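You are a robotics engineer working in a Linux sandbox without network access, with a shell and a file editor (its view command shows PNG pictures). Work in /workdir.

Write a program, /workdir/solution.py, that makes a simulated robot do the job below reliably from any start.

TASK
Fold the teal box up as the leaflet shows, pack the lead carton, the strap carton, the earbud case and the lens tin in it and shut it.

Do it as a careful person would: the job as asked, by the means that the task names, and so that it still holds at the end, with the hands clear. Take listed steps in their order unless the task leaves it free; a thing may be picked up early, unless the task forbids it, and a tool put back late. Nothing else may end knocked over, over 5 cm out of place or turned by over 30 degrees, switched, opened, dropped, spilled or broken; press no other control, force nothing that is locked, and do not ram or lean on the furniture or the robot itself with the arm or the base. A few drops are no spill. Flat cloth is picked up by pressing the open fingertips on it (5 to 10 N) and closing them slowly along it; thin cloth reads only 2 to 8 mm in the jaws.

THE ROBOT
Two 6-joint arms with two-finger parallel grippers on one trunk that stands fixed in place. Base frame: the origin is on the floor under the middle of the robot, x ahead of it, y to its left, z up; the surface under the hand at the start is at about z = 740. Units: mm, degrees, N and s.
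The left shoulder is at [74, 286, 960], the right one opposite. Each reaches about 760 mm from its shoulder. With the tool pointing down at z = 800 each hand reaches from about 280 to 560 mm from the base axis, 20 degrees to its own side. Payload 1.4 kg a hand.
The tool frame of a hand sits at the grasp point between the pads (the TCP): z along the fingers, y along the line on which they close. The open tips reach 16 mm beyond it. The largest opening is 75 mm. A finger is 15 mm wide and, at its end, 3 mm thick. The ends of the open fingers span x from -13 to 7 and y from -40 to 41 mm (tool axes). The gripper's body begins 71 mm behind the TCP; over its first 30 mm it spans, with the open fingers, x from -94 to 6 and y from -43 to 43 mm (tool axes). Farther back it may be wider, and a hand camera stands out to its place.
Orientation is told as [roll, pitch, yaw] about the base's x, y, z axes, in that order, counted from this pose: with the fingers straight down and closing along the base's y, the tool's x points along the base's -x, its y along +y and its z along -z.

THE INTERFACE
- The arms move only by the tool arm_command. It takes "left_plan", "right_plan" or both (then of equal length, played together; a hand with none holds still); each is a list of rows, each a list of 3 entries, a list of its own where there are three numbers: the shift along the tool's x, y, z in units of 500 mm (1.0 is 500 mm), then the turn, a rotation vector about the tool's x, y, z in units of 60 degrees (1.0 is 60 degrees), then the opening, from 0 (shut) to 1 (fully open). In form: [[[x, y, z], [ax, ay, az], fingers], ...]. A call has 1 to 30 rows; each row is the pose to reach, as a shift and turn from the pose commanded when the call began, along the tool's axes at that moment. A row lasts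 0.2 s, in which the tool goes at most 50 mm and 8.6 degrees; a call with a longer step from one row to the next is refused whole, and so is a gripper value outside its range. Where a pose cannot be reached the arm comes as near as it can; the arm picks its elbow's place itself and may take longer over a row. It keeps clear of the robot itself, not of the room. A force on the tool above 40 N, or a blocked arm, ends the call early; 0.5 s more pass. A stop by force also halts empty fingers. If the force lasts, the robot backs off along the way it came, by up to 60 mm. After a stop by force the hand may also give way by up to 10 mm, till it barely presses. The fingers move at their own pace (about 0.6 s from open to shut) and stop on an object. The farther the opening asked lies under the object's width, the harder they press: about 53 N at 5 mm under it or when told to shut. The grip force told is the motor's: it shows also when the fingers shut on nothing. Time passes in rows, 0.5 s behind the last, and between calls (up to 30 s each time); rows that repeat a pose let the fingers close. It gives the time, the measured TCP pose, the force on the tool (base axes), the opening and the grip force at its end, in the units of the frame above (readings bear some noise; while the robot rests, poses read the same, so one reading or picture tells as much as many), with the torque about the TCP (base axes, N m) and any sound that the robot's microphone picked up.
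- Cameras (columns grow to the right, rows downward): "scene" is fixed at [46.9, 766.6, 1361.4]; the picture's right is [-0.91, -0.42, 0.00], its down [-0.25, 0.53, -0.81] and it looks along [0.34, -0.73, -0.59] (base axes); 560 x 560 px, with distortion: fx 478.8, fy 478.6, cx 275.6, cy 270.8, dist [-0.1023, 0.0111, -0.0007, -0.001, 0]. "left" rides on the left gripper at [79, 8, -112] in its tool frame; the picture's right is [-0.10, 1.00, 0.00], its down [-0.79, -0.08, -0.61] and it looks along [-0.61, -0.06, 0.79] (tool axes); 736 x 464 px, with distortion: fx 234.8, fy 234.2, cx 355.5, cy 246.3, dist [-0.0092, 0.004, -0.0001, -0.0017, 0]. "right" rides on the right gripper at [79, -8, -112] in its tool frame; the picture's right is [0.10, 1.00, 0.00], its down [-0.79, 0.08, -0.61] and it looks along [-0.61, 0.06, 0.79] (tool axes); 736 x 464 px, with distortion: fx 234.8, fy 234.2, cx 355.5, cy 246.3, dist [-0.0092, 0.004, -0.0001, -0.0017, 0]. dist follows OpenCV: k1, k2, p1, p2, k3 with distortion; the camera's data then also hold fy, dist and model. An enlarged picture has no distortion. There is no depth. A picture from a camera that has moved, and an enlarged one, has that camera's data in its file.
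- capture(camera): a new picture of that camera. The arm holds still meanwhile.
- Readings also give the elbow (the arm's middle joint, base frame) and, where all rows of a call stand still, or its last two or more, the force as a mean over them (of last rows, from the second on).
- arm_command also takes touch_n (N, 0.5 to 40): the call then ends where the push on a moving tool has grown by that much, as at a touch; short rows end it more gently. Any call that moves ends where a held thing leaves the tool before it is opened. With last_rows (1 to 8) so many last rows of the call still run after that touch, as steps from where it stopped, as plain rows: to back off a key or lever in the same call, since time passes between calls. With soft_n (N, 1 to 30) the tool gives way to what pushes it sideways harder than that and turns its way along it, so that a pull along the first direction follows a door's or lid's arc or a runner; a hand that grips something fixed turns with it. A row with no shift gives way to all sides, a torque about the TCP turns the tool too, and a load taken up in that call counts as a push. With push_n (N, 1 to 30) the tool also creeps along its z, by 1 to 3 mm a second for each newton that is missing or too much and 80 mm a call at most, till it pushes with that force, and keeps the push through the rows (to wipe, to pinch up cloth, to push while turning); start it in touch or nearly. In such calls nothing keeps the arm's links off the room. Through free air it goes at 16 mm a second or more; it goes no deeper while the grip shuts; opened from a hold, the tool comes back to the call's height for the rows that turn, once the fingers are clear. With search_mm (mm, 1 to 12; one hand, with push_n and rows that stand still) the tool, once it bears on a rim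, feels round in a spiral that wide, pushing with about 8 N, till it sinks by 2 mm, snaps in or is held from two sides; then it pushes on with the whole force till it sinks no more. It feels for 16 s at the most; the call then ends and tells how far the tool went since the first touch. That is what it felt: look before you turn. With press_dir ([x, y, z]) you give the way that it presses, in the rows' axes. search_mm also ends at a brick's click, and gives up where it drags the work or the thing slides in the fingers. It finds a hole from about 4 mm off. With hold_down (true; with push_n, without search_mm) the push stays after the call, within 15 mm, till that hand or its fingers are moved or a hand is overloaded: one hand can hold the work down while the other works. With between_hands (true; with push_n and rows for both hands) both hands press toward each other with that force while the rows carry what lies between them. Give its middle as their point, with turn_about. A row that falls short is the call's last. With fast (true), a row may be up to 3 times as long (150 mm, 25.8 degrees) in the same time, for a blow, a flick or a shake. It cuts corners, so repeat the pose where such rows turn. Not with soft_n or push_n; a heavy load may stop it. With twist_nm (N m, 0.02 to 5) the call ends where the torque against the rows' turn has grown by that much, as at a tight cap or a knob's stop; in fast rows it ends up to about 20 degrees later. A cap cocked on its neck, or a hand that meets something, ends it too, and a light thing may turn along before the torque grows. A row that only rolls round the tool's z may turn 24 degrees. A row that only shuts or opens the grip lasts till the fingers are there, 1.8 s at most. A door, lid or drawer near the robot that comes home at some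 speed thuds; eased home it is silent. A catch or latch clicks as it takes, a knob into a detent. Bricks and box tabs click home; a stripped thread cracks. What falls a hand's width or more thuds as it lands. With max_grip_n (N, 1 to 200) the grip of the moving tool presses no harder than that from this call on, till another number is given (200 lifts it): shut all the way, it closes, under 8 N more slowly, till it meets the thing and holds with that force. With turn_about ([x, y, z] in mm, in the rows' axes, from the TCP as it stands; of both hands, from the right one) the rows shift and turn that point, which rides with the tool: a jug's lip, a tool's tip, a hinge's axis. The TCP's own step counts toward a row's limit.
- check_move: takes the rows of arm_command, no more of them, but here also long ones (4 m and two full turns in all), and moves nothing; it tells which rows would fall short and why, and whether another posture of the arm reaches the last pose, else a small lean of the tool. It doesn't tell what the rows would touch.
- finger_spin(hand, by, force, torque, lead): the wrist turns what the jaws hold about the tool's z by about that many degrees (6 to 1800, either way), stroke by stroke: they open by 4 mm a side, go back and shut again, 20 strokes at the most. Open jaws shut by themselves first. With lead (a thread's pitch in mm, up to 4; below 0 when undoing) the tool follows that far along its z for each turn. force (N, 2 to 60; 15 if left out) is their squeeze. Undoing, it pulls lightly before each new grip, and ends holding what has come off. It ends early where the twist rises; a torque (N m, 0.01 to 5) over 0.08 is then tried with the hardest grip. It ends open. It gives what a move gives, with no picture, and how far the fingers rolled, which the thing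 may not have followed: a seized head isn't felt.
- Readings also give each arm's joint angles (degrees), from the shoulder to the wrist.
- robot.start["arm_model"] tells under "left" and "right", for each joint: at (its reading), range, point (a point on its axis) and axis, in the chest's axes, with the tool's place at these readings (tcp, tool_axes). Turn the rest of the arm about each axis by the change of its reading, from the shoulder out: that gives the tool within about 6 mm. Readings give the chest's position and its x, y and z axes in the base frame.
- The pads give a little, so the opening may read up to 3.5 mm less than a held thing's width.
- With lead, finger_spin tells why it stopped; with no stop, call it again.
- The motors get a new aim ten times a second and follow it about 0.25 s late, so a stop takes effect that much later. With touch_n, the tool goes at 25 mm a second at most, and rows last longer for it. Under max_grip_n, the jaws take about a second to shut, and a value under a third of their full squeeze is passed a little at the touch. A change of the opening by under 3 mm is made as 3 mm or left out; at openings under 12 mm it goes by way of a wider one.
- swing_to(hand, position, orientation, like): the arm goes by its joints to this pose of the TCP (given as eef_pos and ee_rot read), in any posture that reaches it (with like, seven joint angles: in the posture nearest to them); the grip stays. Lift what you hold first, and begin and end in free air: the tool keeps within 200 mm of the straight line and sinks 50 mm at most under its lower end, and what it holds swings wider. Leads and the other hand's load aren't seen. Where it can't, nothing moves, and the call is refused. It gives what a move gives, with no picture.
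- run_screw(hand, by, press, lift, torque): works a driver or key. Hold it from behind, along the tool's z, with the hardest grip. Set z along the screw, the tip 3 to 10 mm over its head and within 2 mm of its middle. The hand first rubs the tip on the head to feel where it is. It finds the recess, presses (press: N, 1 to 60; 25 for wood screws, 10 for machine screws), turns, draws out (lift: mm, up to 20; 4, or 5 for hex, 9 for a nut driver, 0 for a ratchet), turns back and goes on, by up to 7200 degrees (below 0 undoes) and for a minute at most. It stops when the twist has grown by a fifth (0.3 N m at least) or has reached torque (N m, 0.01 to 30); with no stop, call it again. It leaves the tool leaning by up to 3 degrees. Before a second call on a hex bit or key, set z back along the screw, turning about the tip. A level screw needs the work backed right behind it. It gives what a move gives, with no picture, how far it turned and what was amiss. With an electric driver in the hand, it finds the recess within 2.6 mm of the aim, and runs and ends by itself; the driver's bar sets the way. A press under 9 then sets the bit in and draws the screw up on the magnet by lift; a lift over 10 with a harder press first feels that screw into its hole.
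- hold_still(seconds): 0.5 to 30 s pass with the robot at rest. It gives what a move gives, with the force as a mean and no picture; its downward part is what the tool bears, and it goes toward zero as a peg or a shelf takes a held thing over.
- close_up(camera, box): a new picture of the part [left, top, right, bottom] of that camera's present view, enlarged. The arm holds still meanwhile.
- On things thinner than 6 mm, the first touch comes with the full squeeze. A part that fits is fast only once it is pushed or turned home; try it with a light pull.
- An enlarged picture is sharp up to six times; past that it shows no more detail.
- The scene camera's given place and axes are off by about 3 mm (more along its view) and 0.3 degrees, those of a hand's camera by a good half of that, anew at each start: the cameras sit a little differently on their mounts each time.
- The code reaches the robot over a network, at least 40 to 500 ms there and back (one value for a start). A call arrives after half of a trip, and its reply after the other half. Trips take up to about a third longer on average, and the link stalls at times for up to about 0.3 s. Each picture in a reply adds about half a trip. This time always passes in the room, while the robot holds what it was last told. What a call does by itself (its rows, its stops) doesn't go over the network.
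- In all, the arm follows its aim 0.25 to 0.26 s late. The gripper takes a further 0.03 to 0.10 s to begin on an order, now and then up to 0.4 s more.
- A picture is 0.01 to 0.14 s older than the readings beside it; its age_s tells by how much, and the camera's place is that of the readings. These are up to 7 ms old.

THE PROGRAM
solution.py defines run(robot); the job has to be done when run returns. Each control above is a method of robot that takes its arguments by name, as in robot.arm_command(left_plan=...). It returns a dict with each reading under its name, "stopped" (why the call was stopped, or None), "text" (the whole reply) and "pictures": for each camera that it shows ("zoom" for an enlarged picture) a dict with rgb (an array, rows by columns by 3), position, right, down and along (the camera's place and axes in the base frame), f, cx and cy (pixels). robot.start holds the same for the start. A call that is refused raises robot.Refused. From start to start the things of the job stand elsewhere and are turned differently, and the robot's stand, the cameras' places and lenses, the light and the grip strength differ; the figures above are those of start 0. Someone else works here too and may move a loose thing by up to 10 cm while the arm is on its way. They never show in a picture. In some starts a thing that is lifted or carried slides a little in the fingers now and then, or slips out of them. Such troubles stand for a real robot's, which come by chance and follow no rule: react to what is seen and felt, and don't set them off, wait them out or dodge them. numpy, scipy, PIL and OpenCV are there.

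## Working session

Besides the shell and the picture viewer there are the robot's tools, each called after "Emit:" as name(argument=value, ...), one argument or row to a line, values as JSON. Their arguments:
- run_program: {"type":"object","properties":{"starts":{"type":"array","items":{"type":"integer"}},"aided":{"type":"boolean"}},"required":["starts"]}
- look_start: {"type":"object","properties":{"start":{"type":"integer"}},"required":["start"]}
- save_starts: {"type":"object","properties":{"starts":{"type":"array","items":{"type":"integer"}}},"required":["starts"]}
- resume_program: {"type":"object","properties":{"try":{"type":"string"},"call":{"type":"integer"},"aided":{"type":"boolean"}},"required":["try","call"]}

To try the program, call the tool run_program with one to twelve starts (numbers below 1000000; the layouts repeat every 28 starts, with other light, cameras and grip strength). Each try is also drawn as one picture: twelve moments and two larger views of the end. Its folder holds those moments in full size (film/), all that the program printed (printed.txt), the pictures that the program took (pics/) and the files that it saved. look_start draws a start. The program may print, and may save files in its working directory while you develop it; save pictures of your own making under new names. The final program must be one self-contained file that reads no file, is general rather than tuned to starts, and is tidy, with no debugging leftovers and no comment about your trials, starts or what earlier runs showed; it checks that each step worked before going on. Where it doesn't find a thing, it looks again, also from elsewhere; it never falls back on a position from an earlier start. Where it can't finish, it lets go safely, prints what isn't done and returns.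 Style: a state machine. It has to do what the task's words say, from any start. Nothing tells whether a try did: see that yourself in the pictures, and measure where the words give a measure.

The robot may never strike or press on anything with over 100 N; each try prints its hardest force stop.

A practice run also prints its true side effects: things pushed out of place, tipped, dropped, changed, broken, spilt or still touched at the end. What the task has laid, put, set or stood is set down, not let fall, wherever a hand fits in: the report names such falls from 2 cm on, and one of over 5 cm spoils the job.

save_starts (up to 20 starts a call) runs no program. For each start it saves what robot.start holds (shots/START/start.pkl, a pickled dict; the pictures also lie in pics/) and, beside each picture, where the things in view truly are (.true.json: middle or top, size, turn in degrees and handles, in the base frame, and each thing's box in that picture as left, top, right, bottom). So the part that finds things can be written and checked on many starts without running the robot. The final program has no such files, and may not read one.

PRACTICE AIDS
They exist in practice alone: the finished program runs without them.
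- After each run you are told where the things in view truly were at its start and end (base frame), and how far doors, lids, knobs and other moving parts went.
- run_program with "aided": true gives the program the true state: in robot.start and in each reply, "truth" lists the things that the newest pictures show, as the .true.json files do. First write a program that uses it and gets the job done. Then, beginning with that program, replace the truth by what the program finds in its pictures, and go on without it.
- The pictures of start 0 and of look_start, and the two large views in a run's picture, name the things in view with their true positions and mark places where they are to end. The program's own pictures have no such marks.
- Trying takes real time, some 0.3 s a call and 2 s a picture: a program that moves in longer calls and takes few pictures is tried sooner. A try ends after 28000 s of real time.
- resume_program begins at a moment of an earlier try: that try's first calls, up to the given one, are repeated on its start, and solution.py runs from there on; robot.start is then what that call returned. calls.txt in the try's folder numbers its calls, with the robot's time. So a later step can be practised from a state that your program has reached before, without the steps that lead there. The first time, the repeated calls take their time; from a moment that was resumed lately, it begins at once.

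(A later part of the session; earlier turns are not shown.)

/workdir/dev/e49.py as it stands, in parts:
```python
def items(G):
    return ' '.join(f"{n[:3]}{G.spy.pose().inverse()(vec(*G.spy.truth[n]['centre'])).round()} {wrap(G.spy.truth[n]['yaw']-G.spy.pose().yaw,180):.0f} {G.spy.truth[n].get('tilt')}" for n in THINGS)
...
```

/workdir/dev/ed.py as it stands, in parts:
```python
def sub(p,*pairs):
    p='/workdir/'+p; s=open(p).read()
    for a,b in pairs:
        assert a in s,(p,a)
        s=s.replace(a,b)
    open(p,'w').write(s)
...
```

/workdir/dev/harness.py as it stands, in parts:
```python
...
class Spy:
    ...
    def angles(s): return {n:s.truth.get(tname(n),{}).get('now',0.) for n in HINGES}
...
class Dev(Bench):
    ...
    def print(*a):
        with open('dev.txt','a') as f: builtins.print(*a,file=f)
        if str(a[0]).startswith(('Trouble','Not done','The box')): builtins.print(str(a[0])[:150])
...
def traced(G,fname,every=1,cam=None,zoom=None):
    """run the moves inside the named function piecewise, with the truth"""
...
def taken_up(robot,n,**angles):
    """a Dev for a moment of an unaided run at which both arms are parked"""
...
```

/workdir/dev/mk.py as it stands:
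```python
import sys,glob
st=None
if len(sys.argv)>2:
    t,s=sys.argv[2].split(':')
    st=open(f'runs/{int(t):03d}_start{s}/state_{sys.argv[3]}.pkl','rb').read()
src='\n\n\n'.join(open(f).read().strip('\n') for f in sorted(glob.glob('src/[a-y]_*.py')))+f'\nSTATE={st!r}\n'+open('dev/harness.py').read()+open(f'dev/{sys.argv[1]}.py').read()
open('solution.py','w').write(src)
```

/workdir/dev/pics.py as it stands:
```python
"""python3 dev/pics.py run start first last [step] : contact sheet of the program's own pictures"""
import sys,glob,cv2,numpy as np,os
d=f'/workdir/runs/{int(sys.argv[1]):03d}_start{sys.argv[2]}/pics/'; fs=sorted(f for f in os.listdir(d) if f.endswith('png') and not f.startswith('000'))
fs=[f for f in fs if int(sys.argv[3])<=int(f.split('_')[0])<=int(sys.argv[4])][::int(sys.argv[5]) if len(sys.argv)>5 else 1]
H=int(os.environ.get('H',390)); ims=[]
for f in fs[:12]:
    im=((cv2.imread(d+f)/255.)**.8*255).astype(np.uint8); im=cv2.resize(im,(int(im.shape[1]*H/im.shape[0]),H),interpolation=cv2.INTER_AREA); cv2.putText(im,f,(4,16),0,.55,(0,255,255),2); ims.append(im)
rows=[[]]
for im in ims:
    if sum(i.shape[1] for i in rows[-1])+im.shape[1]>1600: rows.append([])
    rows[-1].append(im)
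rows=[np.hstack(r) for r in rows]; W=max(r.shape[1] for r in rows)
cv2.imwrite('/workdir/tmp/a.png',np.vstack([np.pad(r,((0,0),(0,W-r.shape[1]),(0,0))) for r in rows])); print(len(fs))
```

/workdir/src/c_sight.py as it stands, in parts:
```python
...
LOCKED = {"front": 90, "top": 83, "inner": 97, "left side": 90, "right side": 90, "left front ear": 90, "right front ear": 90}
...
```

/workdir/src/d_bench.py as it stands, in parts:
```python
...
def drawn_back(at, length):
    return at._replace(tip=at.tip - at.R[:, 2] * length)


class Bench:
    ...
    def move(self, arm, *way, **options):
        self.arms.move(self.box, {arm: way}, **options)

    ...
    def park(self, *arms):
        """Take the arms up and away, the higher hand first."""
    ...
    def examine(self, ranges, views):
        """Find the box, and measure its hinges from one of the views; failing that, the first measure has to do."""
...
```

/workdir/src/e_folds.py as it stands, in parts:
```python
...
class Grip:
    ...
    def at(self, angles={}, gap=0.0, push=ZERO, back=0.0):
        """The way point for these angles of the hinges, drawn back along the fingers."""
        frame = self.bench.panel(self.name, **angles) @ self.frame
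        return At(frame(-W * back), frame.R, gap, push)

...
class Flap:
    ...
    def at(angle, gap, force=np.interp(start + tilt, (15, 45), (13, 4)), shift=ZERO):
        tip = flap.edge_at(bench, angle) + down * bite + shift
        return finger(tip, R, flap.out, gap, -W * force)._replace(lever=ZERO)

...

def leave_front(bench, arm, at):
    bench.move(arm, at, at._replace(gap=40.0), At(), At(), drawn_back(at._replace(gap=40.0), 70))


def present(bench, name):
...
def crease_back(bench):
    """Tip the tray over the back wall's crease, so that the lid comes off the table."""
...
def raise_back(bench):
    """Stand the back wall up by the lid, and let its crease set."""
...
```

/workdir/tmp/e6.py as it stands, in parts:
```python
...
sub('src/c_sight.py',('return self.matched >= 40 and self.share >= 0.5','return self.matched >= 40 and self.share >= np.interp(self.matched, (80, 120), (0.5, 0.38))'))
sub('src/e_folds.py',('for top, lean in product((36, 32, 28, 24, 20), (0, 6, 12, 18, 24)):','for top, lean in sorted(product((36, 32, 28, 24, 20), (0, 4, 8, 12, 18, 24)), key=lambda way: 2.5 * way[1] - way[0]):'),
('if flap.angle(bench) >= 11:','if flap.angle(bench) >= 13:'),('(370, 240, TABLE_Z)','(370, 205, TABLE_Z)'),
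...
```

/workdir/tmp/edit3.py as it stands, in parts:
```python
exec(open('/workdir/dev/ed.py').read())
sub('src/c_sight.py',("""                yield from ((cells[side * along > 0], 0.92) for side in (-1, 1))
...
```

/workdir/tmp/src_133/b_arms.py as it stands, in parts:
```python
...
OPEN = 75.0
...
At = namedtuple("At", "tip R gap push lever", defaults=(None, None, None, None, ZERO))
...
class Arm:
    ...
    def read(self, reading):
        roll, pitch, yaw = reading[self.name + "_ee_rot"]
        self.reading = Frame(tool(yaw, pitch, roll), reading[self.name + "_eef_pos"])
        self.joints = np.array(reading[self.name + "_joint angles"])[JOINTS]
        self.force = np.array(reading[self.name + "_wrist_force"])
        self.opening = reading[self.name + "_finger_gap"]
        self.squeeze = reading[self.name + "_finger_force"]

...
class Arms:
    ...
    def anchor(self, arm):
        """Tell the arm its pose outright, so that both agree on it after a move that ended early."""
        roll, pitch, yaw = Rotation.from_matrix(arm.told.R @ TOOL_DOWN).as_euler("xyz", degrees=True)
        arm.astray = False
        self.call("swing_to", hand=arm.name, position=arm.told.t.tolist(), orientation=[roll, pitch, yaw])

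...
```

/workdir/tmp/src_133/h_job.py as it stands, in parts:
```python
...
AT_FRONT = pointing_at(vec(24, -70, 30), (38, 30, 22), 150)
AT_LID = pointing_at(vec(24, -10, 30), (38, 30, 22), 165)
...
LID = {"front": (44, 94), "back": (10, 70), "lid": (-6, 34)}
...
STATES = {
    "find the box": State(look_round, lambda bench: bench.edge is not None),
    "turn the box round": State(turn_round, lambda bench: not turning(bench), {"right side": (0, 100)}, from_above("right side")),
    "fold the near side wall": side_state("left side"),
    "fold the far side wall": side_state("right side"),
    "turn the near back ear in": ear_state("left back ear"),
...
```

Emit:
resume_program(
  try="133_start137",
  call=527,
  aided=true,
)

```text
start 137: the program crashed; ended at 1587 s after 38 calls; force stops 0; side effects: none; picture: runs/139_start137/film.png
truly, at the start (base frame, mm): teal box middle [491.0, 51.0, 741.0], turned 2.0 degrees; lead carton middle [540.0, -238.0, 750.0], turned -154.0 degrees; teal box inside top [491.0, 53.0, 743.0], turned 2.0 degrees; strap carton middle [730.0, -163.0, 748.0], turned -172.0 degrees; earbud case middle [435.0, -252.0, 750.0], turned -78.0 degrees; lens tin middle [680.0, -246.0, 749.0], turned -39.0 degrees; teal box left side middle [368.0, 47.0, 741.0], turned to 0.0 degrees (shut 90.0, open 0.0); teal box left back ear middle [364.0, 150.0, 741.0], turned to 0.0 degrees (shut 90.0, open 0.0); teal box left front ear middle [371.0, -55.0, 741.0], turned to -0.0 degrees (shut 90.0, open 0.0); teal box left lid wing middle [372.0, 252.0, 741.0], turned to 0.0 degrees (shut 90.0, open 0.0); teal box back wall middle [487.0, 154.0, 741.0], turned to -0.0 degrees (shut 90.0, open 0.0); teal box inner wall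 middle [496.0, -112.0, 741.0], turned to -0.0 degrees (shut 90.0, open 0.0); teal box front wall middle [494.0, -52.0, 741.0], turned to -0.0 degrees (shut 90.0, open 0.0); teal box lid middle [484.0, 252.0, 741.0], turned to 0.0 degrees (shut 90.0, open 0.0); teal box wall top middle [495.0, -82.0, 741.0], turned to -0.0 degrees (shut 90.0, open 0.0); teal box right side middle [614.0, 55.0, 741.0], turned to 0.0 degrees (shut 90.0, open 0.0)
truly, at the end (base frame, mm): teal box middle [415.0, -34.0, 788.0], turned -1.0 degrees; lead carton middle [540.0, -238.0, 750.0], turned -154.0 degrees; teal box inside top [415.0, -32.0, 788.0], turned -1.0 degrees; strap carton middle [730.0, -163.0, 748.0], turned -172.0 degrees; lens tin middle [680.0, -246.0, 749.0], turned -39.0 degrees
truly, parts that move: teal box left side turns from 90 (shut) to 0 (open) degrees: 0 at the start, 0 to 89.4 on the way, 89.4 at the end; teal box left back ear turns from 90 (shut) to 0 (open) degrees: 0 at the start, 0 to 89.4 on the way, 88.6 at the end; teal box left front ear turns from 90 (shut) to 0 (open) degrees: -0 at the start, -0 to 89.6 on the way, 88.9 at the end; teal box left lid wing turns from 90 (shut) to 0 (open) degrees: 0 at the start, 0 to 0.1 on the way, 0.1 at the end; teal box back wall turns from 90 (shut) to 0 (open) degrees: -0 at the start, -0 to 43 on the way, 37.6 at the end; teal box inner wall turns from 90 (shut) to 0 (open) degrees: -0 at the start, -0 to 110.5 on the way, 69.9 at the end; teal box front wall turns from 90 (shut) to 0 (open) degrees: -0 at the start, -0 to 90 on the way, 53 at the end; teal box lid turns from 90 (shut) to 0 (open) degrees: 0 at the start, 0 to 7.6 on the way, 6 at the end
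[532] S 0.94 [414 -43] 1 err [-4.  6.] -2 front=88 back=44 lid=6 | off 
[535] V 288 0.92 front=88/90 back=43/43 lid=7/8 top=83/72 | off top=-11 inner=10
     ears
[544] left front=90 top=70 inner=109 [427 -32 741] 3.0 
[553] left front=69 top=48 inner=70 [415 -46 763] -1.0 16
[561] V 90 0.27 front=90/53? back=9/38? lid=15/6? top=83/48? | off 
[565] V 68 0.23 front=86/53? back=70/38? lid=34/6? top=83/48? | off 
[565] S 0.23 [414 -40] 2 err [ 8. 10.] 3 front=86 back=70 lid=34 | off 
Traceback (most recent call last):
  File "solution.py", line 2509, in run
    G.park(arm); G.examine(LID,AT_LID); print(fmt(G.angles))
                 ~~~~~~~~~^^^^^^^^^^^^
  File "solution.py", line 2441, in examine
    try: return Bench.examine(s,ranges,views)
                ~~~~~~~~~~~~~^^^^^^^^^^^^^^^^
  File "solution.py", line 1099, in examine
    fits = [self.locate(ranges)]
            ~~~~~~~~~~~^^^^^^^^
  File "solution.py", line 2424, in locate
    try: return Bench.locate(s,ranges)
                ~~~~~~~~~~~~^^^^^^^^^^
  File "solution.py", line 1087, in locate
    raise Trouble("the box is not to be seen")
<run_path>.Trouble: the box is not to be seen
```

```bash
cd /workdir && H=390 python3 dev/pics.py 139 137 610 700
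```

```text
5
```

View /workdir/tmp/a.png

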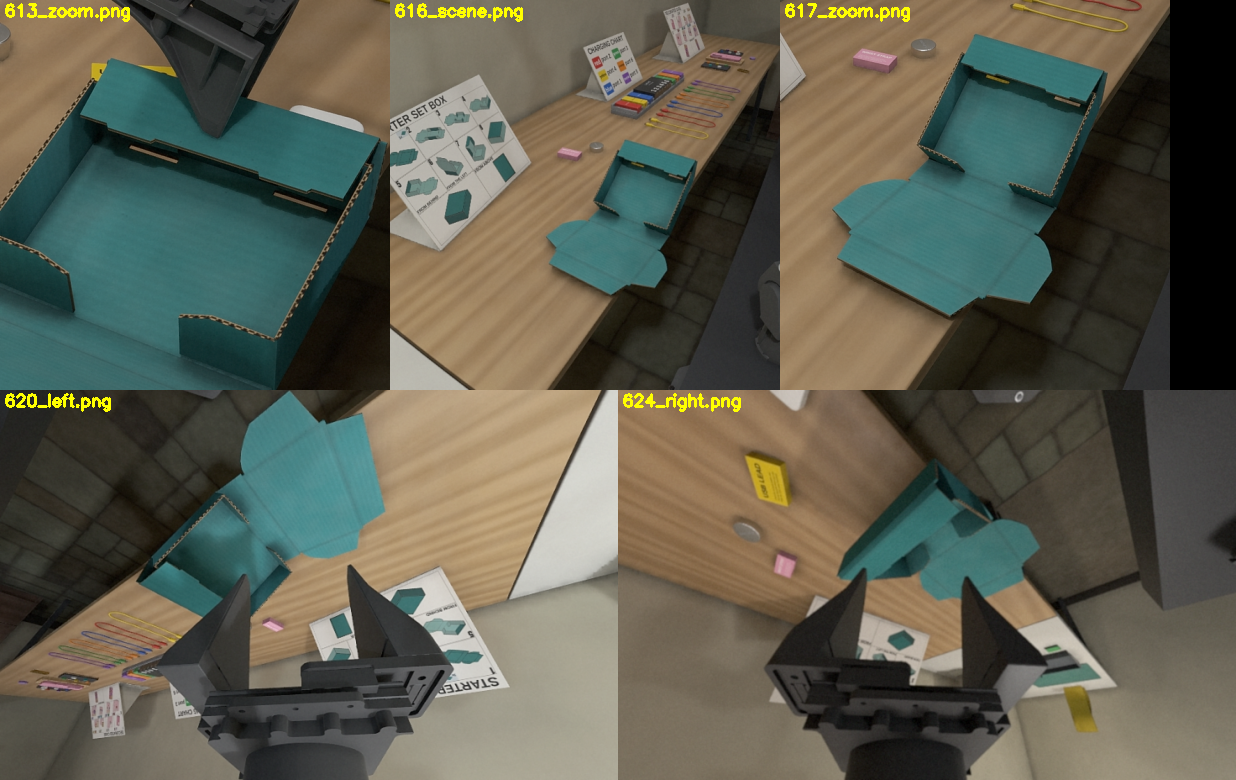

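```bash
cd /workdir && python3 - <<'E'
exec(open('/workdir/dev/ed.py').read())
sub('src/e_folds.py',('''    bench.move(arm, at, at._replace(gap=40.0), At(), At(), drawn_back(at._replace(gap=40.0), 70))
''','''    """Let go so widely that the wall cannot wedge between the fingers, should it spring open."""
    bench.move(arm, at, at._replace(gap=OPEN), At(), At(), drawn_back(at._replace(gap=OPEN), 70))
'''))
E
python3 dev/mk.py e66 133:137 0
```

```text
(no output)
```

Emit:
resume_program(
  try="133_start137",
  call=527,
  aided=true,
)

```text
start 137: the program ran to its end; ended at 1784 s after 131 calls; force stops 0; side effects: none; picture: runs/140_start137/film.png
truly, at the start (base frame, mm): teal box middle [491.0, 51.0, 741.0], turned 2.0 degrees; lead carton middle [540.0, -238.0, 750.0], turned -154.0 degrees; teal box inside top [491.0, 53.0, 743.0], turned 2.0 degrees; strap carton middle [730.0, -163.0, 748.0], turned -172.0 degrees; earbud case middle [435.0, -252.0, 750.0], turned -78.0 degrees; lens tin middle [680.0, -246.0, 749.0], turned -39.0 degrees; teal box left side middle [368.0, 47.0, 741.0], turned to 0.0 degrees (shut 90.0, open 0.0); teal box left back ear middle [364.0, 150.0, 741.0], turned to 0.0 degrees (shut 90.0, open 0.0); teal box left front ear middle [371.0, -55.0, 741.0], turned to -0.0 degrees (shut 90.0, open 0.0); teal box left lid wing middle [372.0, 252.0, 741.0], turned to 0.0 degrees (shut 90.0, open 0.0); teal box back wall middle [487.0, 154.0, 741.0], turned to -0.0 degrees (shut 90.0, open 0.0); teal box inner wall middle [496.0, -112.0, 741.0], turned to -0.0 degrees (shut 90.0, open 0.0); teal box front wall middle [494.0, -52.0, 741.0], turned to -0.0 degrees (shut 90.0, open 0.0); teal box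 lid middle [484.0, 252.0, 741.0], turned to 0.0 degrees (shut 90.0, open 0.0); teal box wall top middle [495.0, -82.0, 741.0], turned to -0.0 degrees (shut 90.0, open 0.0); teal box right side middle [614.0, 55.0, 741.0], turned to 0.0 degrees (shut 90.0, open 0.0)
truly, at the end (base frame, mm): teal box middle [426.0, -16.0, 741.0], turned 3.0 degrees; lead carton middle [540.0, -238.0, 750.0], turned -154.0 degrees; teal box inside top [426.0, -14.0, 743.0], turned 3.0 degrees; strap carton middle [730.0, -163.0, 748.0], turned -172.0 degrees; earbud case middle [391.0, -252.0, 750.0], turned -178.0 degrees; lens tin middle [680.0, -246.0, 749.0], turned -39.0 degrees; teal box left front ear middle [362.0, -92.0, 768.0], turned to 89.6 degrees (shut 90.0, open 0.0); teal box wall top middle [429.0, -89.0, 795.0], turned to 86.5 degrees (shut 90.0, open 0.0); teal box inner wall middle [429.0, -85.0, 769.0], turned to 92.7 degrees (shut 90.0, open 0.0); teal box front wall middle [429.0, -92.0, 768.0], turned to 89.5 degrees (shut 90.0, open 0.0); teal box left side middle [329.0, -20.0, 768.0], turned to 89.7 degrees (shut 90.0, open 0.0); teal box right front ear middle [497.0, -86.0, 768.0], turned to 89.6 degrees (shut 90.0, open 0.0); teal box left back ear middle [356.0, 55.0, 768.0], turned to 89.0 degrees (shut 90.0, open 0.0); teal box right side middle [523.0, -11.0, 768.0], turned to 89.2 degrees (shut 90.0, open 0.0); teal box back wall middle [422.0, 82.0, 758.0], turned to 39.0 degrees (shut 90.0, open 0.0); teal box right back ear middle [490.0, 61.0, 768.0], turned to 88.1 degrees (shut 90.0, open 0.0)
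truly, parts that move: teal box left side turns from 90 (shut) to 0 (open) degrees: 0 at the start, 0 to 90.1 on the way, 89.7 at the end; teal box left back ear turns from 90 (shut) to 0 (open) degrees: 0 at the start, 0 to 89.4 on the way, 89 at the end; teal box left front ear turns from 90 (shut) to 0 (open) degrees: -0 at the start, -0 to 90.6 on the way, 89.6 at the end; teal box left lid wing turns from 90 (shut) to 0 (open) degrees: 0 at the start, 0 to 0.1 on the way, 0.1 at the end; teal box back wall turns from 90 (shut) to 0 (open) degrees: -0 at the start, -0 to 43 on the way, 39 at the end; teal box inner wall turns from 90 (shut) to 0 (open) degrees: -0 at the start, -0 to 111 on the way, 92.7 at the end; teal box front wall turns from 90 (shut) to 0 (open) degrees: -0 at the start, -0 to 90.5 on the way, 89.5 at the end; teal box lid turns from 90 (shut) to 0 (open) degrees: 0 at the start, 0 to 7.6 on the way, 6.7 at the end
[532] S 0.94 [414 -43] 1 err [-4.  6.] -2 front=88 back=44 lid=6 | off 
[535] V 293 0.93 front=88/90 back=43/43 lid=7/8 top=83/72 | off top=-11 inner=10
     ears
[544] left front=90 top=70 inner=109 [427 -33 741] 3.0 
[553] left front=52 top=46 inner=71 [426 -31 741] 3.0 
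[557] S 0.75 [414 -44] 2 err [-4.  4.] -1 front=49 back=39 lid=9 | off 
[560] V 299 0.72 front=46/52 back=39/40 lid=9/7 top=83/46 | off top=-36 inner=-26
     ears
front=46 top=47 inner=65 back=39 lid=9 LS=90 LFE=90 LBE=91 RS=90 RFE=90 RBE=91
     seen earb 0.99 stra 0.96 lens 0.94 lead 0.94
     seen earb 0.99 stra 0.96 lens 0.94 lead 0.94
[576] S 0.82 [391  11] -7 err [-6.  7.] -1  | off 
585 front=52 top=46 inner=71 [404  21 741] -6.0  tip [ -59. -112.   84.] e [-3. -0.  0.] F [0. 0. 1.] g 70.3
588 front=52 top=46 inner=71 [404  21 741] -6.0  tip [-69. -84.  45.] e [-4. -2.  0.] F [ 1. -1.  1.] g 70.3
590 front=76 top=46 inner=70 [404  21 741] -6.0  tip [-63. -61.  53.] e [2. 2. 0.] F [-3. -3. -1.] g 63.7
592 front=90 top=46 inner=70 [404  21 741] -6.0  tip [-63. -54.  49.] e [ 2. -0.  0.] F [-3. -6. -1.] g 52.5
594 front=90 top=52 inner=76 [404  21 741] -6.0  tip [-62. -60.  38.] e [ 3. -0. 11.] F [-1. -6.  4.] g 36.3
     pinched 8.2 0
     press 14 [-60.7 -75.6  18. ] [-1.   0.8 18. ] 12.5 2
[604] done front=90 top=87 inner=92 [404  21 741] -6.0 
[610] S 0.84 [392  11] -8 err [-4.  7.] -2 front=88 inner=95 | off 
[613] V 260 0.89 front=88/90 inner=84/92 top=83/87 | off 
     ears
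front=90 top=83 inner=97 back=39 lid=8 flap=2 LS=90 LW=2 LFE=90 LBE=92 RS=90 RFE=90 RBE=91 2
     sight 90.7 100.0 0.2 1.5 5.0
     sight 96.3 100.0 0.8 1.2 0.0
     sight 73.5 100.0 0.5 -1.0 7.5
     sight 91.7 100.0 0.8 0.8 -1.5
     seen earb 0.99 lead 0.96 stra 0.96 lens 0.94
     seen earb 0.99 lead 0.96 stra 0.96 lens 0.94
[629] S 0.79 [415 -41] 0 err [-3.  6.] -1  | off 
[640] stood  [427 -30 741] 1.0 
[649] pressed front=90 top=86 inner=93 [427 -23 741] 2.0 
[658] pressed front=90 top=86 inner=93 [426 -16 741] 3.0
```

```bash
cd /workdir && sed -n 448,527p runs/133_start137/calls.txt | tr '\n' ';'; cat > dev/e67.py <<'E'
def run(robot):
    global SHOWN
    G=taken_up(robot,480,**{k:v for k,v in LOCKED.items()})
    SHOWN=['front','top','inner','back']
    G.examine(STATES['lock the front wall'].ranges,AT_FRONT)
    traced(G,'crease_back',20,zoom=((0,-40,60),360))
    crease_back(G); G.park(G.left)
    G.examine(STATES['crease the back wall'].ranges,AT_LID)
    traced(G,'raise_back',20,zoom=((0,-40,60),360))
    raise_back(G); G.park(G.left,G.right)
    G.examine(LID,AT_LID)
E
python3 dev/mk.py e67 133:137 0
```

```text
448 1262.5 s arm_command;449 1262.6 s close_up;450 1270.6 s arm_command;451 1271.4 s arm_command;452 1271.5 s capture;453 1279.4 s arm_command;454 1285.0 s arm_command;455 1285.8 s arm_command;456 1285.9 s capture;457 1287.6 s arm_command;458 1290.4 s arm_command;459 1291.2 s arm_command;460 1297.6 s arm_command;461 1298.6 s arm_command;462 1298.7 s capture;463 1300.1 s arm_command;464 1306.8 s arm_command;465 1308.4 s arm_command;466 1309.6 s arm_command;467 1311.6 s arm_command;468 1315.2 s hold_still;469 1316.8 s arm_command;470 1318.8 s arm_command;471 1321.8 s arm_command;472 1323.3 s arm_command;473 1326.3 s arm_command;474 1327.7 s arm_command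;475 1331.3 s hold_still;476 1334.1 s arm_command;477 1335.3 s arm_command;478 1341.5 s arm_command;479 1344.0 s arm_command;480 1349.1 s arm_command;481 1349.2 s capture;482 1350.0 s close_up;483 1369.5 s arm_command;484 1370.2 s arm_command;485 1370.3 s capture;486 1387.5 s arm_command;487 1387.6 s close_up;488 1395.2 s arm_command;489 1396.2 s arm_command;490 1396.3 s capture;491 1398.2 s arm_command;492 1399.2 s arm_command;493 1400.6 s arm_command;494 1405.4 s arm_command;495 1412.2 s hold_still;496 1416.2 s arm_command;497 1418.6 s arm_command;498 1419.8 s arm_command;499 1425.8 s arm_command;500 1425.8 s capture;501 1426.7 s close_up;502 1434.9 s arm_command;503 1435.7 s arm_command;504 1435.8 s capture;505 1443.5 s arm_command;506 1443.6 s close_up;507 1450.0 s arm_command;508 1451.0 s arm_command;509 1451.1 s capture;510 1452.9 s arm_command;511 1453.9 s arm_command;512 1455.3 s arm_command;513 1456.8 s arm_command;514 1457.8 s arm_command;515 1458.7 s arm_command;516 1464.8 s arm_command;517 1466.6 s arm_command;518 1468.6 s arm_command;519 1474.0 s arm_command;520 1480.6 s hold_still;521 1484.1 s arm_command;522 1485.7 s arm_command;523 1487.5 s arm_command;524 1492.9 s arm_command;525 1495.5 s arm_command;526 1496.7 s arm_command;527 1501.7 s arm_command;
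```

Emit:
resume_program(
  try="133_start137",
  call=480,
  aided=true,
)

```text
start 137: the program ran to its end; ended at 1528 s after 74 calls; force stops 1, the hardest at 40 N; side effects: none; picture: runs/141_start137/film.png
truly, at the start (base frame, mm): teal box middle [491.0, 51.0, 741.0], turned 2.0 degrees; lead carton middle [540.0, -238.0, 750.0], turned -154.0 degrees; teal box inside top [491.0, 53.0, 743.0], turned 2.0 degrees; strap carton middle [730.0, -163.0, 748.0], turned -172.0 degrees; earbud case middle [435.0, -252.0, 750.0], turned -78.0 degrees; lens tin middle [680.0, -246.0, 749.0], turned -39.0 degrees; teal box left side middle [368.0, 47.0, 741.0], turned to 0.0 degrees (shut 90.0, open 0.0); teal box left back ear middle [364.0, 150.0, 741.0], turned to 0.0 degrees (shut 90.0, open 0.0); teal box left front ear middle [371.0, -55.0, 741.0], turned to -0.0 degrees (shut 90.0, open 0.0); teal box left lid wing middle [372.0, 252.0, 741.0], turned to 0.0 degrees (shut 90.0, open 0.0); teal box back wall middle [487.0, 154.0, 741.0], turned to -0.0 degrees (shut 90.0, open 0.0); teal box inner wall middle [496.0, -112.0, 741.0], turned to -0.0 degrees (shut 90.0, open 0.0); teal box front wall middle [494.0, -52.0, 741.0], turned to -0.0 degrees (shut 90.0, open 0.0); teal box lid middle [484.0, 252.0, 741.0], turned to 0.0 degrees (shut 90.0, open 0.0); teal box wall top middle [495.0, -82.0, 741.0], turned to -0.0 degrees (shut 90.0, open 0.0); teal box right side middle [614.0, 55.0, 741.0], turned to 0.0 degrees (shut 90.0, open 0.0)
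truly, at the end (base frame, mm): teal box middle [429.0, -33.0, 741.0], turned 2.0 degrees; lead carton middle [540.0, -238.0, 750.0], turned -154.0 degrees; teal box inside top [429.0, -31.0, 743.0], turned 2.0 degrees; strap carton middle [730.0, -163.0, 748.0], turned -172.0 degrees; earbud case middle [391.0, -252.0, 750.0], turned -178.0 degrees; lens tin middle [680.0, -246.0, 749.0], turned -39.0 degrees
truly, parts that move: teal box left side turns from 90 (shut) to 0 (open) degrees: 0 at the start, 0 to 157.3 on the way, 89.4 at the end; teal box left back ear turns from 90 (shut) to 0 (open) degrees: 0 at the start, -58.2 to 151.8 on the way, 89.4 at the end; teal box left front ear turns from 90 (shut) to 0 (open) degrees: -0 at the start, -58 to 151 on the way, 89.6 at the end; teal box left lid wing turns from 90 (shut) to 0 (open) degrees: 0 at the start, 0 to 0.1 on the way, 0.1 at the end; teal box back wall turns from 90 (shut) to 0 (open) degrees: -0 at the start, -8.9 to 90.5 on the way, 43.1 at the end; teal box inner wall turns from 90 (shut) to 0 (open) degrees: -0 at the start, -0.1 to 133.6 on the way, 109 at the end; teal box front wall turns from 90 (shut) to 0 (open) degrees: -0 at the start, -2.7 to 90.6 on the way, 89.8 at the end; teal box lid turns from 90 (shut) to 0 (open) degrees: 0 at the start, -0.8 to 19.7 on the way, 7.2 at the end
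 inner=93 back=-0 [405   7 742] -7.0  tip [-24. -72.  23.] e [-4.  2. -3.] F [-2.  1.  0.] g 39.9
499 front=90 top=86 inner=95 back=0 [405   1 742] -7.0  tip [-16. -74.  27.] e [ 4. -1.  1.] F [-1.  1. -0.] g 8.6
501 front=90 top=75 inner=105 back=77 [419  77 816] -1.0 77 tip [-19.  81. 150.] e [ 1.  6. -4.] F [-3.  3. 12.] g 9.2
504 front=90 top=72 inner=108 back=33 [406  -3 748] -7.0 5 tip [-19. -81.  34.] e [ 1. -7.  8.] F [-3.  2.  1.] g 8.6
506 front=90 top=72 inner=107 back=32 [406   0 741] -6.0  tip [-37. -73.  91.] e [ 1.  0. -2.] F [ 0. -0. -1.] g 74.9
[510] S 0.87 [394  -9] -7 err [-4.  8.] -1 front=88 back=32 lid=-0 | off 
[513] V 302 0.90 front=90/90 back=31/32 lid=1/-0? top=83/72 | off top=-11 inner=10
     ears
     sight 91.6 100.0 0.5 1.0 4.0
     sight 72.3 100.0 -0.2 -1.0 -2.0
     sight 96.5 100.0 0.5 1.0 -1.0
     sight 91.6 100.0 -0.2 1.0 -1.5
     seen earb 0.99 stra 0.96 lead 0.96 lens 0.94
     seen earb 0.99 stra 0.96 lead 0.96 lens 0.94
518 front=90 top=72 inner=107 back=32 [406   0 741] -6.0  tip [-21. -76.  93.] e [-3. -2. -1.] F [0. 1. 1.] g 39.9
521 front=90 top=72 inner=107 back=32 [406   0 741] -6.0  tip [ -3. -75.  26.] e [-3. -2. -0.] F [-1.  1.  2.] g 39.9
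524 front=90 top=72 inner=108 back=32 [406  -1 742] -6.0  tip [  2. -72.  26.] e [ 2.  2. -0.] F [-2. -1.  0.] g 8.6
526 front=90 top=72 inner=108 back=32 [430 -33 744] 1.0 1 tip [ 36. -98.  30.] e [-0. -3.  1.] F [-4. -1.  1.] g 8.6
529 front=90 top=72 inner=108 back=32 [429 -32 742] 1.0  tip [ -2. -74.  22.] e [-2. -0. -4.] F [-1. -1.  7.] g 8.2
532 front=90 top=72 inner=108 back=32 [430 -32 742] 1.0  tip [-56. 338. 106.] e [-3. -1. -1.] F [-0. -0.  2.] g 0.0
534 front=90 top=72 inner=108 [430 -32 742] 1.0  tip [ -2. 234.  75.] e [-2. -1. -0.] F [-2.  0.  2.] g 0.0
536 front=90 top=72 inner=108 back=90 [429 -33 742] 2.0  tip [  2.  61. 101.] e [2. 1. 1.] F [-2.  4.  2.] g 0.0
539 front=90 top=72 inner=108 [429 -33 741] 2.0  tip [  3. 211. 112.] e [3. 0. 2.] F [-3. -2.  2.] g 0.0
541 front=90 top=72 inner=108 [429 -33 741] 2.0  tip [-46. 294. 143.] e [4. 2. 1.] F [ 1. -0. -2.] g 0.0
543 front=90 top=72 inner=108 back=43 [429 -33 741] 2.0  tip [-49. 293. 251.] e [1. 1. 1.] F [ 1. -2. -1.] g 0.0
546 front=90 top=70 inner=109 back=43 [429 -33 741] 2.0  tip [-15. -72.  93.] e [ 3.  2. -1.] F [ 0. -1. -1.] g 74.9
[550] S 0.89 [417 -43] 1 err [-4.  7.] -1 front=89 back=44 lid=6 | off 
[553] V 303 0.90 front=89/90 back=43/43 lid=7/7 top=83/70 | off top=-14 inner=12
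     ears
```

```bash
cd /workdir && python3 - <<'E'
exec(open('/workdir/dev/ed.py').read())
sub('src/e_folds.py',('''    leave_front(bench, arm, at)
    bench.angles["back"] = 33
''','''    leave_front(bench, arm, at)
    bench.angles["back"] = 33
    bench.pinches += 8      # tipping loosens the wall as much as that many holds
'''))
import os
for run,s in ((133,129),(133,131),(133,134),(133,137),(133,140),(132,123),(132,124),(131,115)):
    d=f'runs/{run}_start{s}/'
    calls=[l.split() for l in open(d+'calls.txt')]
    sw=[i for i,c in enumerate(calls) if c[-1]=='swing_to']
    k=sw[0] if s!=115 else sw[2]
    print(s,calls[k][0],' '.join(f"{c[-1][:3]}{float(c[1])-float(p[1]):.1f}" for p,c in zip(calls[k-24:k],calls[k-23:k+1])))
E
```

```text
129 110 arm2.0 arm1.0 arm0.9 arm1.6 arm1.2 arm1.8 arm1.2 arm5.0 clo0.1 arm6.7 arm1.2 cap0.0 arm1.5 arm1.0 arm2.2 arm0.8 arm1.3 arm2.4 arm1.0 arm7.1 arm3.8 arm1.3 arm0.8 swi0.8
131 220 arm2.3 arm1.1 arm1.6 arm1.3 arm1.3 arm6.4 cap0.2 clo0.6 arm7.2 arm0.9 arm1.4 cap0.2 arm1.8 arm1.1 arm2.3 arm1.0 arm2.5 arm2.5 arm1.2 arm7.3 arm4.6 arm1.6 arm1.0 swi0.9
134 214 arm2.6 arm1.2 arm7.4 arm4.0 hol6.8 arm1.6 arm2.0 arm2.1 cap0.3 arm2.7 arm1.2 arm1.4 cap0.2 arm1.8 arm1.3 arm2.4 arm0.9 arm2.6 arm2.6 arm1.2 arm1.5 arm1.7 arm1.0 swi0.9
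137 154 arm1.0 arm1.4 arm2.2 arm1.0 arm1.3 arm1.2 arm1.2 arm5.6 cap0.1 clo0.3 arm6.7 arm1.1 cap0.1 arm1.6 arm1.0 arm2.2 arm0.8 arm3.1 arm2.5 arm0.9 arm0.9 arm1.4 arm0.8 swi0.8
140 99 cap0.3 arm2.1 arm2.5 arm1.0 arm2.5 arm2.1 arm5.9 cap0.2 clo0.6 arm5.9 arm1.4 cap0.3 arm1.7 arm1.2 arm2.5 arm1.0 arm1.6 arm2.6 arm1.2 arm7.3 arm4.5 arm1.5 arm1.0 swi1.0
123 146 arm2.4 arm1.0 arm7.1 arm4.6 hol6.6 arm2.6 arm1.7 arm1.7 cap0.0 arm3.1 arm0.9 arm1.2 cap0.1 arm1.6 arm0.9 arm2.2 arm0.8 arm1.8 arm2.6 arm1.0 arm1.5 arm1.3 arm0.8 swi0.8
124 442 arm6.2 cap0.3 clo0.7 arm11.3 arm1.1 cap0.3 arm9.0 clo5.3 arm7.9 arm1.5 cap0.3 arm2.0 arm1.3 arm2.4 arm1.1 arm1.6 arm2.6 arm1.2 arm2.0 arm1.6 arm1.8 arm2.5 arm6.4 swi1.0
115 163 arm1.2 arm2.2 arm0.8 arm1.5 arm2.4 arm1.0 arm7.1 arm4.3 hol6.6 arm2.3 arm1.8 arm1.8 cap0.1 arm2.3 arm1.6 arm1.3 cap0.1 arm1.5 arm1.0 arm5.9 arm1.2 arm1.4 arm0.8 swi0.8
```

```bash
cd /workdir && cat dev/mc.py; cat dev/dry.py
```

```text
"""kinematic dry run: the arms go where they aim, things follow; python3 dev/dry.py start..."""
import os,sys
QUIET=True; FIRST,LAST=int(sys.argv[1]),int(sys.argv[2]); K=float(sys.argv[3]); THINGS_TOO='-t' in sys.argv
__name__='x'; exec(open('/workdir/dev/t31.py').read())
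if QUIET:
    def note(*a): pass
rows=[0]
def call(self,control,**a):
    rows[0]+=max([len(v)*.2+.7 for k,v in a.items() if k.endswith('_plan')]+[a.get('seconds',0)])
    for arm in (self.left,self.right):
        arm.joints=arm.aim; arm.reading=arm.chain.forward(arm.aim)[0]; arm.opening=max(arm.gap,8.0 if state.startswith('lock') else 2.0); arm.force=-arm.load[:3]
    self.clicks+=.2
    return {'stopped':None,'text':''}
def balls(arm,q):
    tcp,p,_=arm.chain.forward(q); segs=[(p[2],p[3],35),(p[3],tcp(vec(0,0,-100)),35),(tcp(vec(0,0,-70)),tcp.t,15),(tcp(vec(0,0,-112)),tcp(vec(79,0,-112)),20),(tcp(vec(0,0,-85)),tcp(vec(-70,0,-85)),30)]
    return np.array([(*(a+(b-a)*s),r) for a,b,r in segs for s in np.linspace(0,1,4)]),np.hypot(*(p[5]-p[0])[:2])
_play=Arms.play; NEAREST={}
def play(self,steps,**o):
    if '-c' in sys.argv:
      n=max(map(len,steps.values()))
      for k in list(range(0,n,3))+[n-1]:
        (a,r1),(b,r2)=(balls(arm,steps[arm][min(k,len(steps[arm])-1)][0] if arm in steps else arm.aim) for arm in (self.left,self.right))
        d=(np.linalg.norm(a[:,None,:3]-b[None,:,:3],axis=2)-a[:,None,3]-b[None,:,3]).min()
        if d<35 or min(r1,r2)<70:
            key=(state,'/'.join(f.name for f in __import__('traceback').extract_stack()[-5:-1])); NEAREST[key]=min(NEAREST.get(key,(999,)),(round(d),round(min(r1,r2))))
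    _play(self,steps,**o)
Arms.play=play
Arms.call=call; Arms.picture=lambda s,*a:None
Bench.check_grip=staticmethod(lambda *a:None)
Bench.look=lambda s,*a,**k:None
Bench.calibrate=lambda s:None
def _loc(s,*a,**k):
    if hasattr(s,'on'): s.box=Frame(s.box.R,s.box.t+.7*(s.box(s.tip(s.left))-s.on)*(1,1,0)); del s.on
    s.park(s.left,s.right)
Bench.locate=_loc
Bench.examine=lambda s,r,v:look_at(s,v)
def look_at(G,views):
    G.locate(); at,arm=next((at,arm) for at in views for arm in (G.right,G.left) if arm.reaches(G.box,[at])); G.travel(arm,at,150); G.park(arm)
_vf=Bench.view_from
def _view(s,*a): LOG.append('VIEW'); return _vf(s,*a)
Bench.view_from=_view
_po=Bench.press_on
def _press(s,arm,at,f):
    r=_po(s,arm,at,f)
    if sys._getframe(1).f_code.co_name=='slide': s.on=s.box(s.tip(arm))
    return r
Bench.press_on=_press
def survey(b):
    b.park(b.left,b.right); b.things={k:v for k,v in b.things.items() if k not in b.packed}; return [b.scene]
def sight(*a): pass
_pick=pick_up
def pick_up(b,arm,name,bearing,lean):
    LOG.append(f'{name[:4]}{lean}')
    try: _pick(b,arm,name,bearing,lean)
    except Trouble as t:
        if 'properly' not in str(t): raise
        b.arms.move(WORLD,{arm:[astride(b.things[name],bearing,lean,35)]})
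def take_stock(b):
    b.travel(b.right, b.drawn_in(b.right, At(vec(0, 0, 100), leaning(NEAR, 5), OPEN)), 100)
    b.packed={k for k,p in b.things.items() if (np.abs(b.box.inverse()(p.t))<(85,65,9)).all()}|b.packed
_rake=rake; _note=note
def rake(b,p,name):
    global note
    got=[]; note=lambda *a:got.append(a)
    try: _rake(b,p,name)
    finally: note=_note
    for a in got:
        if a[0]=='rake' and a[1]==name: b.things[name]=Frame(t=a[4]*(.4 if a[3][1] else 1))@b.things[name]; LOG.append(f'RAKE-{name[:4]}{a[2]}{a[3]}{a[4][:2].round()}')
def free_table(b,picture,name):
    shift=vec(*TABLE_REACH,0)-TABLE.t; free=FREE.copy()
    for o in card_outlines(b.angles): free[filled(free.shape,(b.box(o)+shift)[:,:2])]=0
    for key,pose in b.things.items():
        if key!=name: free[filled(free.shape,hull_of(pose(THINGS[key].outline*1.1)+shift))]=0
    return free
_free=open('/workdir/src/f_things.py').read(); _g=dict(globals()); exec(_free,_g)
_tuck=tuck_flap
def tuck_flap(b,t): _tuck(b,t); return True
def look_from(G,state):
    if STATES[state].views:
        c=[(k,arm) for k,at in enumerate(STATES[state].views) for arm in (G.right,G.left) if arm.reaches(G.box,[at])]
        if not c: LOG.append('NOVIEW '+state); return
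        if c[0][0]: LOG.append(f'{short(state)[-4:]}:{c[0][0]}{c[0][1].name[0]}')
        G.travel(c[0][1],STATES[state].views[c[0][0]],150); G.park(c[0][1])
    if '-p' in sys.argv: G.pinches*=9

import traceback
_settle=Arms.settle
_carry=Bench.carry
def carry(s,arm,goal):
    _carry(s,arm,goal); s.drift=True
Bench.carry=carry
def _loc(s,*a,**k):
    if hasattr(s,'on'): s.box=Frame(s.box.R,s.box.t+.7*(s.box(s.tip(s.left))-s.on)*(1,1,0)); del s.on
    s.park(s.left,s.right)
    d=rng.normal(size=3)*K*(vec(6,6,1.7) if getattr(s,'drift',0) else vec(2,2,.6)); s.drift=False
    s.box=s.box.laid_flat(); s.box=Frame.on_table(s.box.t[0]+d[0],s.box.t[1]+d[1],s.box.yaw+d[2])
Bench.locate=_loc
def _look(s,*a,**k):
    b=s.box.laid_flat(); s.box=b@Frame(from_rotvec(rng.normal(size=3)*.5*K),rng.normal(size=3)*2*K)
Bench.look=_look
Arms.short_rows=staticmethod(lambda poses:[{arm:own[-1] for arm,own in poses.items()}])
if not THINGS_TOO:
    def clear_way(b): pass
    def pack_one(b): b.packed=set(THINGS)
for seed in range(FIRST,LAST):
    rng=np.random.default_rng(seed); s=seed%28
    class Fake: start=pickle.load(open(f'/workdir/shots/{s}/start.pkl','rb')); Refused=KeyError
    T=truth(s); G=Bench(Fake); b=T['teal box']; G.box=Frame.on_table(*b['centre'][:2],b['yaw']); rows[0]=0; LOG=[]
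    for arm in (G.left,G.right): arm.chain.offsets=vec(0,-.3,1,0,0,0)+rng.normal(size=6)*vec(1.5,.45,.9,2.3,1.4,2.1)*K
    G.things={n:Frame.on_table(*T[n]['centre'][:2],T[n]['yaw']) for n in THINGS} if THINGS_TOO else {}
    if THINGS_TOO:
        G.edge=135; FREE=_g['free_table'](G,[G.scene],None); G.edge=None; shift=vec(*TABLE_REACH,0)-TABLE.t
        for pose in G.things.values(): cv2.circle(FREE,tuple((pose.t+shift)[:2].astype(int)),46,1,-1)
        FREE|=cv2.dilate(np.uint8(G.scene.from_above(TABLE,TABLE_REACH)(G.scene.teal>.25)),np.ones((15,15)))
        ys=[t['centre'][1] for n,t in T.items() if 'plug' in n or n=='yellow lead']; lim=max(ys+[-520])+(20 if any(n=='yellow lead' for n in T) else 70)
        FREE[int(lim+shift[1]):,:int(600+shift[0])]=1; FREE[:int(lim+shift[1])]=0
    state='find the box'; tries=Counter(); fails=Counter()
    while state and tries[state]<8:
        tries[state]+=1
        try: STATES[state].action(G)
        except Trouble as t:
            fails[state,'/'.join(f.name for f in traceback.extract_tb(t.__traceback__)[1:] if f.name not in ('<lambda>','<dictcomp>')),re.sub(r'\[.*','',str(t))]+=1; G.let_all_go()
        try: G.locate(); look_from(G,state)
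        except Trouble as t: fails[state,'examine',str(t)]+=1; G.let_all_go()
        if state=='turn the box round' and not turning(G): G.angles['right side']=55
        if state=='find the box':
            G.edge+=rng.normal()*5
            if THINGS_TOO: FREE[:,:max(0,int(G.edge+shift[0]))]=0
        state=following(G,state)
    print(seed,s,round(G.edge),'FAIL' if state else 'ok',*[f'{k}x{v}' for k,v in fails.items()],(G.left.chain.offsets.round(1),G.right.chain.offsets.round(1),G.box.t.round(),round(G.box.yaw)) if state else '',flush=True)
"""kinematic dry run: the arms go where they aim, things follow; python3 dev/dry.py start..."""
import os,sys
starts=[int(a) for a in sys.argv[1:] if a.isdigit()]; QUIET='-q' in sys.argv
__name__='x'; exec(open('/workdir/dev/t31.py').read())
if QUIET:
    def note(*a): pass
rows=[0]
def call(self,control,**a):
    rows[0]+=max([len(v)*.2+.7 for k,v in a.items() if k.endswith('_plan')]+[a.get('seconds',0)])
    for arm in (self.left,self.right):
        arm.joints=arm.aim; arm.reading=arm.chain.forward(arm.aim)[0]; arm.opening=max(arm.gap,8.0 if state.startswith('lock') else 2.0); arm.force=-arm.load[:3]
    self.clicks+=.2
    return {'stopped':None,'text':''}
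def balls(arm,q):
    tcp,p,_=arm.chain.forward(q); segs=[(p[2],p[3],35),(p[3],tcp(vec(0,0,-100)),35),(tcp(vec(0,0,-70)),tcp.t,15),(tcp(vec(0,0,-112)),tcp(vec(79,0,-112)),20),(tcp(vec(0,0,-85)),tcp(vec(-70,0,-85)),30)]
    return np.array([(*(a+(b-a)*s),r) for a,b,r in segs for s in np.linspace(0,1,4)]),np.hypot(*(p[5]-p[0])[:2])
_play=Arms.play; NEAREST={}
def play(self,steps,**o):
    if '-c' in sys.argv:
      n=max(map(len,steps.values()))
      for k in list(range(0,n,3))+[n-1]:
        (a,r1),(b,r2)=(balls(arm,steps[arm][min(k,len(steps[arm])-1)][0] if arm in steps else arm.aim) for arm in (self.left,self.right))
        d=(np.linalg.norm(a[:,None,:3]-b[None,:,:3],axis=2)-a[:,None,3]-b[None,:,3]).min()
        if d<35 or min(r1,r2)<70:
            key=(state,'/'.join(f.name for f in __import__('traceback').extract_stack()[-5:-1])); NEAREST[key]=min(NEAREST.get(key,(999,)),(round(d),round(min(r1,r2))))
    _play(self,steps,**o)
Arms.play=play
Arms.call=call; Arms.picture=lambda s,*a:None
Bench.check_grip=staticmethod(lambda *a:None)
Bench.look=lambda s,*a,**k:None
Bench.calibrate=lambda s:None
def _loc(s,*a,**k):
    if hasattr(s,'on'): s.box=Frame(s.box.R,s.box.t+.7*(s.box(s.tip(s.left))-s.on)*(1,1,0)); del s.on
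    s.park(s.left,s.right)
Bench.locate=_loc
Bench.examine=lambda s,r,v:look_at(s,v)
def look_at(G,views):
    G.locate(); at,arm=next((at,arm) for at in views for arm in (G.right,G.left) if arm.reaches(G.box,[at])); G.travel(arm,at,150); G.park(arm)
_vf=Bench.view_from
def _view(s,*a): LOG.append('VIEW'); return _vf(s,*a)
Bench.view_from=_view
_po=Bench.press_on
def _press(s,arm,at,f):
    r=_po(s,arm,at,f)
    if sys._getframe(1).f_code.co_name=='slide': s.on=s.box(s.tip(arm))
    return r
Bench.press_on=_press
def survey(b):
    b.park(b.left,b.right); b.things={k:v for k,v in b.things.items() if k not in b.packed}; return [b.scene]
def sight(*a): pass
_pick=pick_up
def pick_up(b,arm,name,bearing,lean):
    LOG.append(f'{name[:4]}{lean}')
    try: _pick(b,arm,name,bearing,lean)
    except Trouble as t:
        if 'properly' not in str(t): raise
        b.arms.move(WORLD,{arm:[astride(b.things[name],bearing,lean,35)]})
def take_stock(b):
    b.travel(b.right, b.drawn_in(b.right, At(vec(0, 0, 100), leaning(NEAR, 5), OPEN)), 100)
    b.packed={k for k,p in b.things.items() if (np.abs(b.box.inverse()(p.t))<(85,65,9)).all()}|b.packed
_rake=rake; _note=note
def rake(b,p,name):
    global note
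    got=[]; note=lambda *a:got.append(a)
    try: _rake(b,p,name)
    finally: note=_note
    for a in got:
        if a[0]=='rake' and a[1]==name: b.things[name]=Frame(t=a[4]*(.4 if a[3][1] else 1))@b.things[name]; LOG.append(f'RAKE-{name[:4]}{a[2]}{a[3]}{a[4][:2].round()}')
def free_table(b,picture,name):
    shift=vec(*TABLE_REACH,0)-TABLE.t; free=FREE.copy()
    for o in card_outlines(b.angles): free[filled(free.shape,(b.box(o)+shift)[:,:2])]=0
    for key,pose in b.things.items():
        if key!=name: free[filled(free.shape,hull_of(pose(THINGS[key].outline*1.1)+shift))]=0
    return free
_free=open('/workdir/src/f_things.py').read(); _g=dict(globals()); exec(_free,_g)
_tuck=tuck_flap
def tuck_flap(b,t): _tuck(b,t); return True
def look_from(G,state):
    if STATES[state].views:
        c=[(k,arm) for k,at in enumerate(STATES[state].views) for arm in (G.right,G.left) if arm.reaches(G.box,[at])]
        if not c: LOG.append('NOVIEW '+state); return
        if c[0][0]: LOG.append(f'{short(state)[-4:]}:{c[0][0]}{c[0][1].name[0]}')
        G.travel(c[0][1],STATES[state].views[c[0][0]],150); G.park(c[0][1])
    if '-p' in sys.argv: G.pinches*=9
ims=[]
for s in starts:
    class Fake: start=pickle.load(open(f'/workdir/shots/{s}/start.pkl','rb')); Refused=KeyError
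    T=truth(s); G=Bench(Fake); b=T['teal box']; G.box=Frame.on_table(*b['centre'][:2],b['yaw']); rows[0]=0; LOG=[]
    G.things={n:Frame.on_table(*T[n]['centre'][:2],T[n]['yaw']) for n in THINGS}
    G.edge=135; FREE=_g['free_table'](G,[G.scene],None); G.edge=None; shift=vec(*TABLE_REACH,0)-TABLE.t
    for pose in G.things.values(): cv2.circle(FREE,tuple((pose.t+shift)[:2].astype(int)),46,1,-1)
    FREE|=cv2.dilate(np.uint8(G.scene.from_above(TABLE,TABLE_REACH)(G.scene.teal>.25)),np.ones((15,15)))
    ys=[t['centre'][1] for n,t in T.items() if 'plug' in n or n=='yellow lead']; lim=max(ys+[-520])+(20 if any(n=='yellow lead' for n in T) else 70)
    FREE[int(lim+shift[1]):,:int(600+shift[0])]=1; FREE[:int(lim+shift[1])]=0
    state='find the box'; tries=Counter()
    try:
        while state:
            STATES[state].action(G); G.locate(); look_from(G,state); tries[state]+=1
            if tries[state]>3: raise Trouble('again and again')
            if state=='turn the box round': G.angles['right side']=55
            if state=='find the box': FREE[:,:max(0,int(G.edge+shift[0]))]=0
            if state=='fold the near side wall': keep=dict(G.things)
            if not QUIET: print('==',state,round(rows[0]))
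            state=following(G,state)
        for k,v in NEAREST.items(): print('   ',k,v)
        NEAREST.clear(); print(s,'ok edge',G.edge,round(lim),round(rows[0]),*LOG)
    except Trouble as t:
        import traceback; print(s,'edge',G.edge,'FAIL',state,t,[f'{f.name}' for f in traceback.extract_tb(t.__traceback__)][1:-1],*LOG)
```

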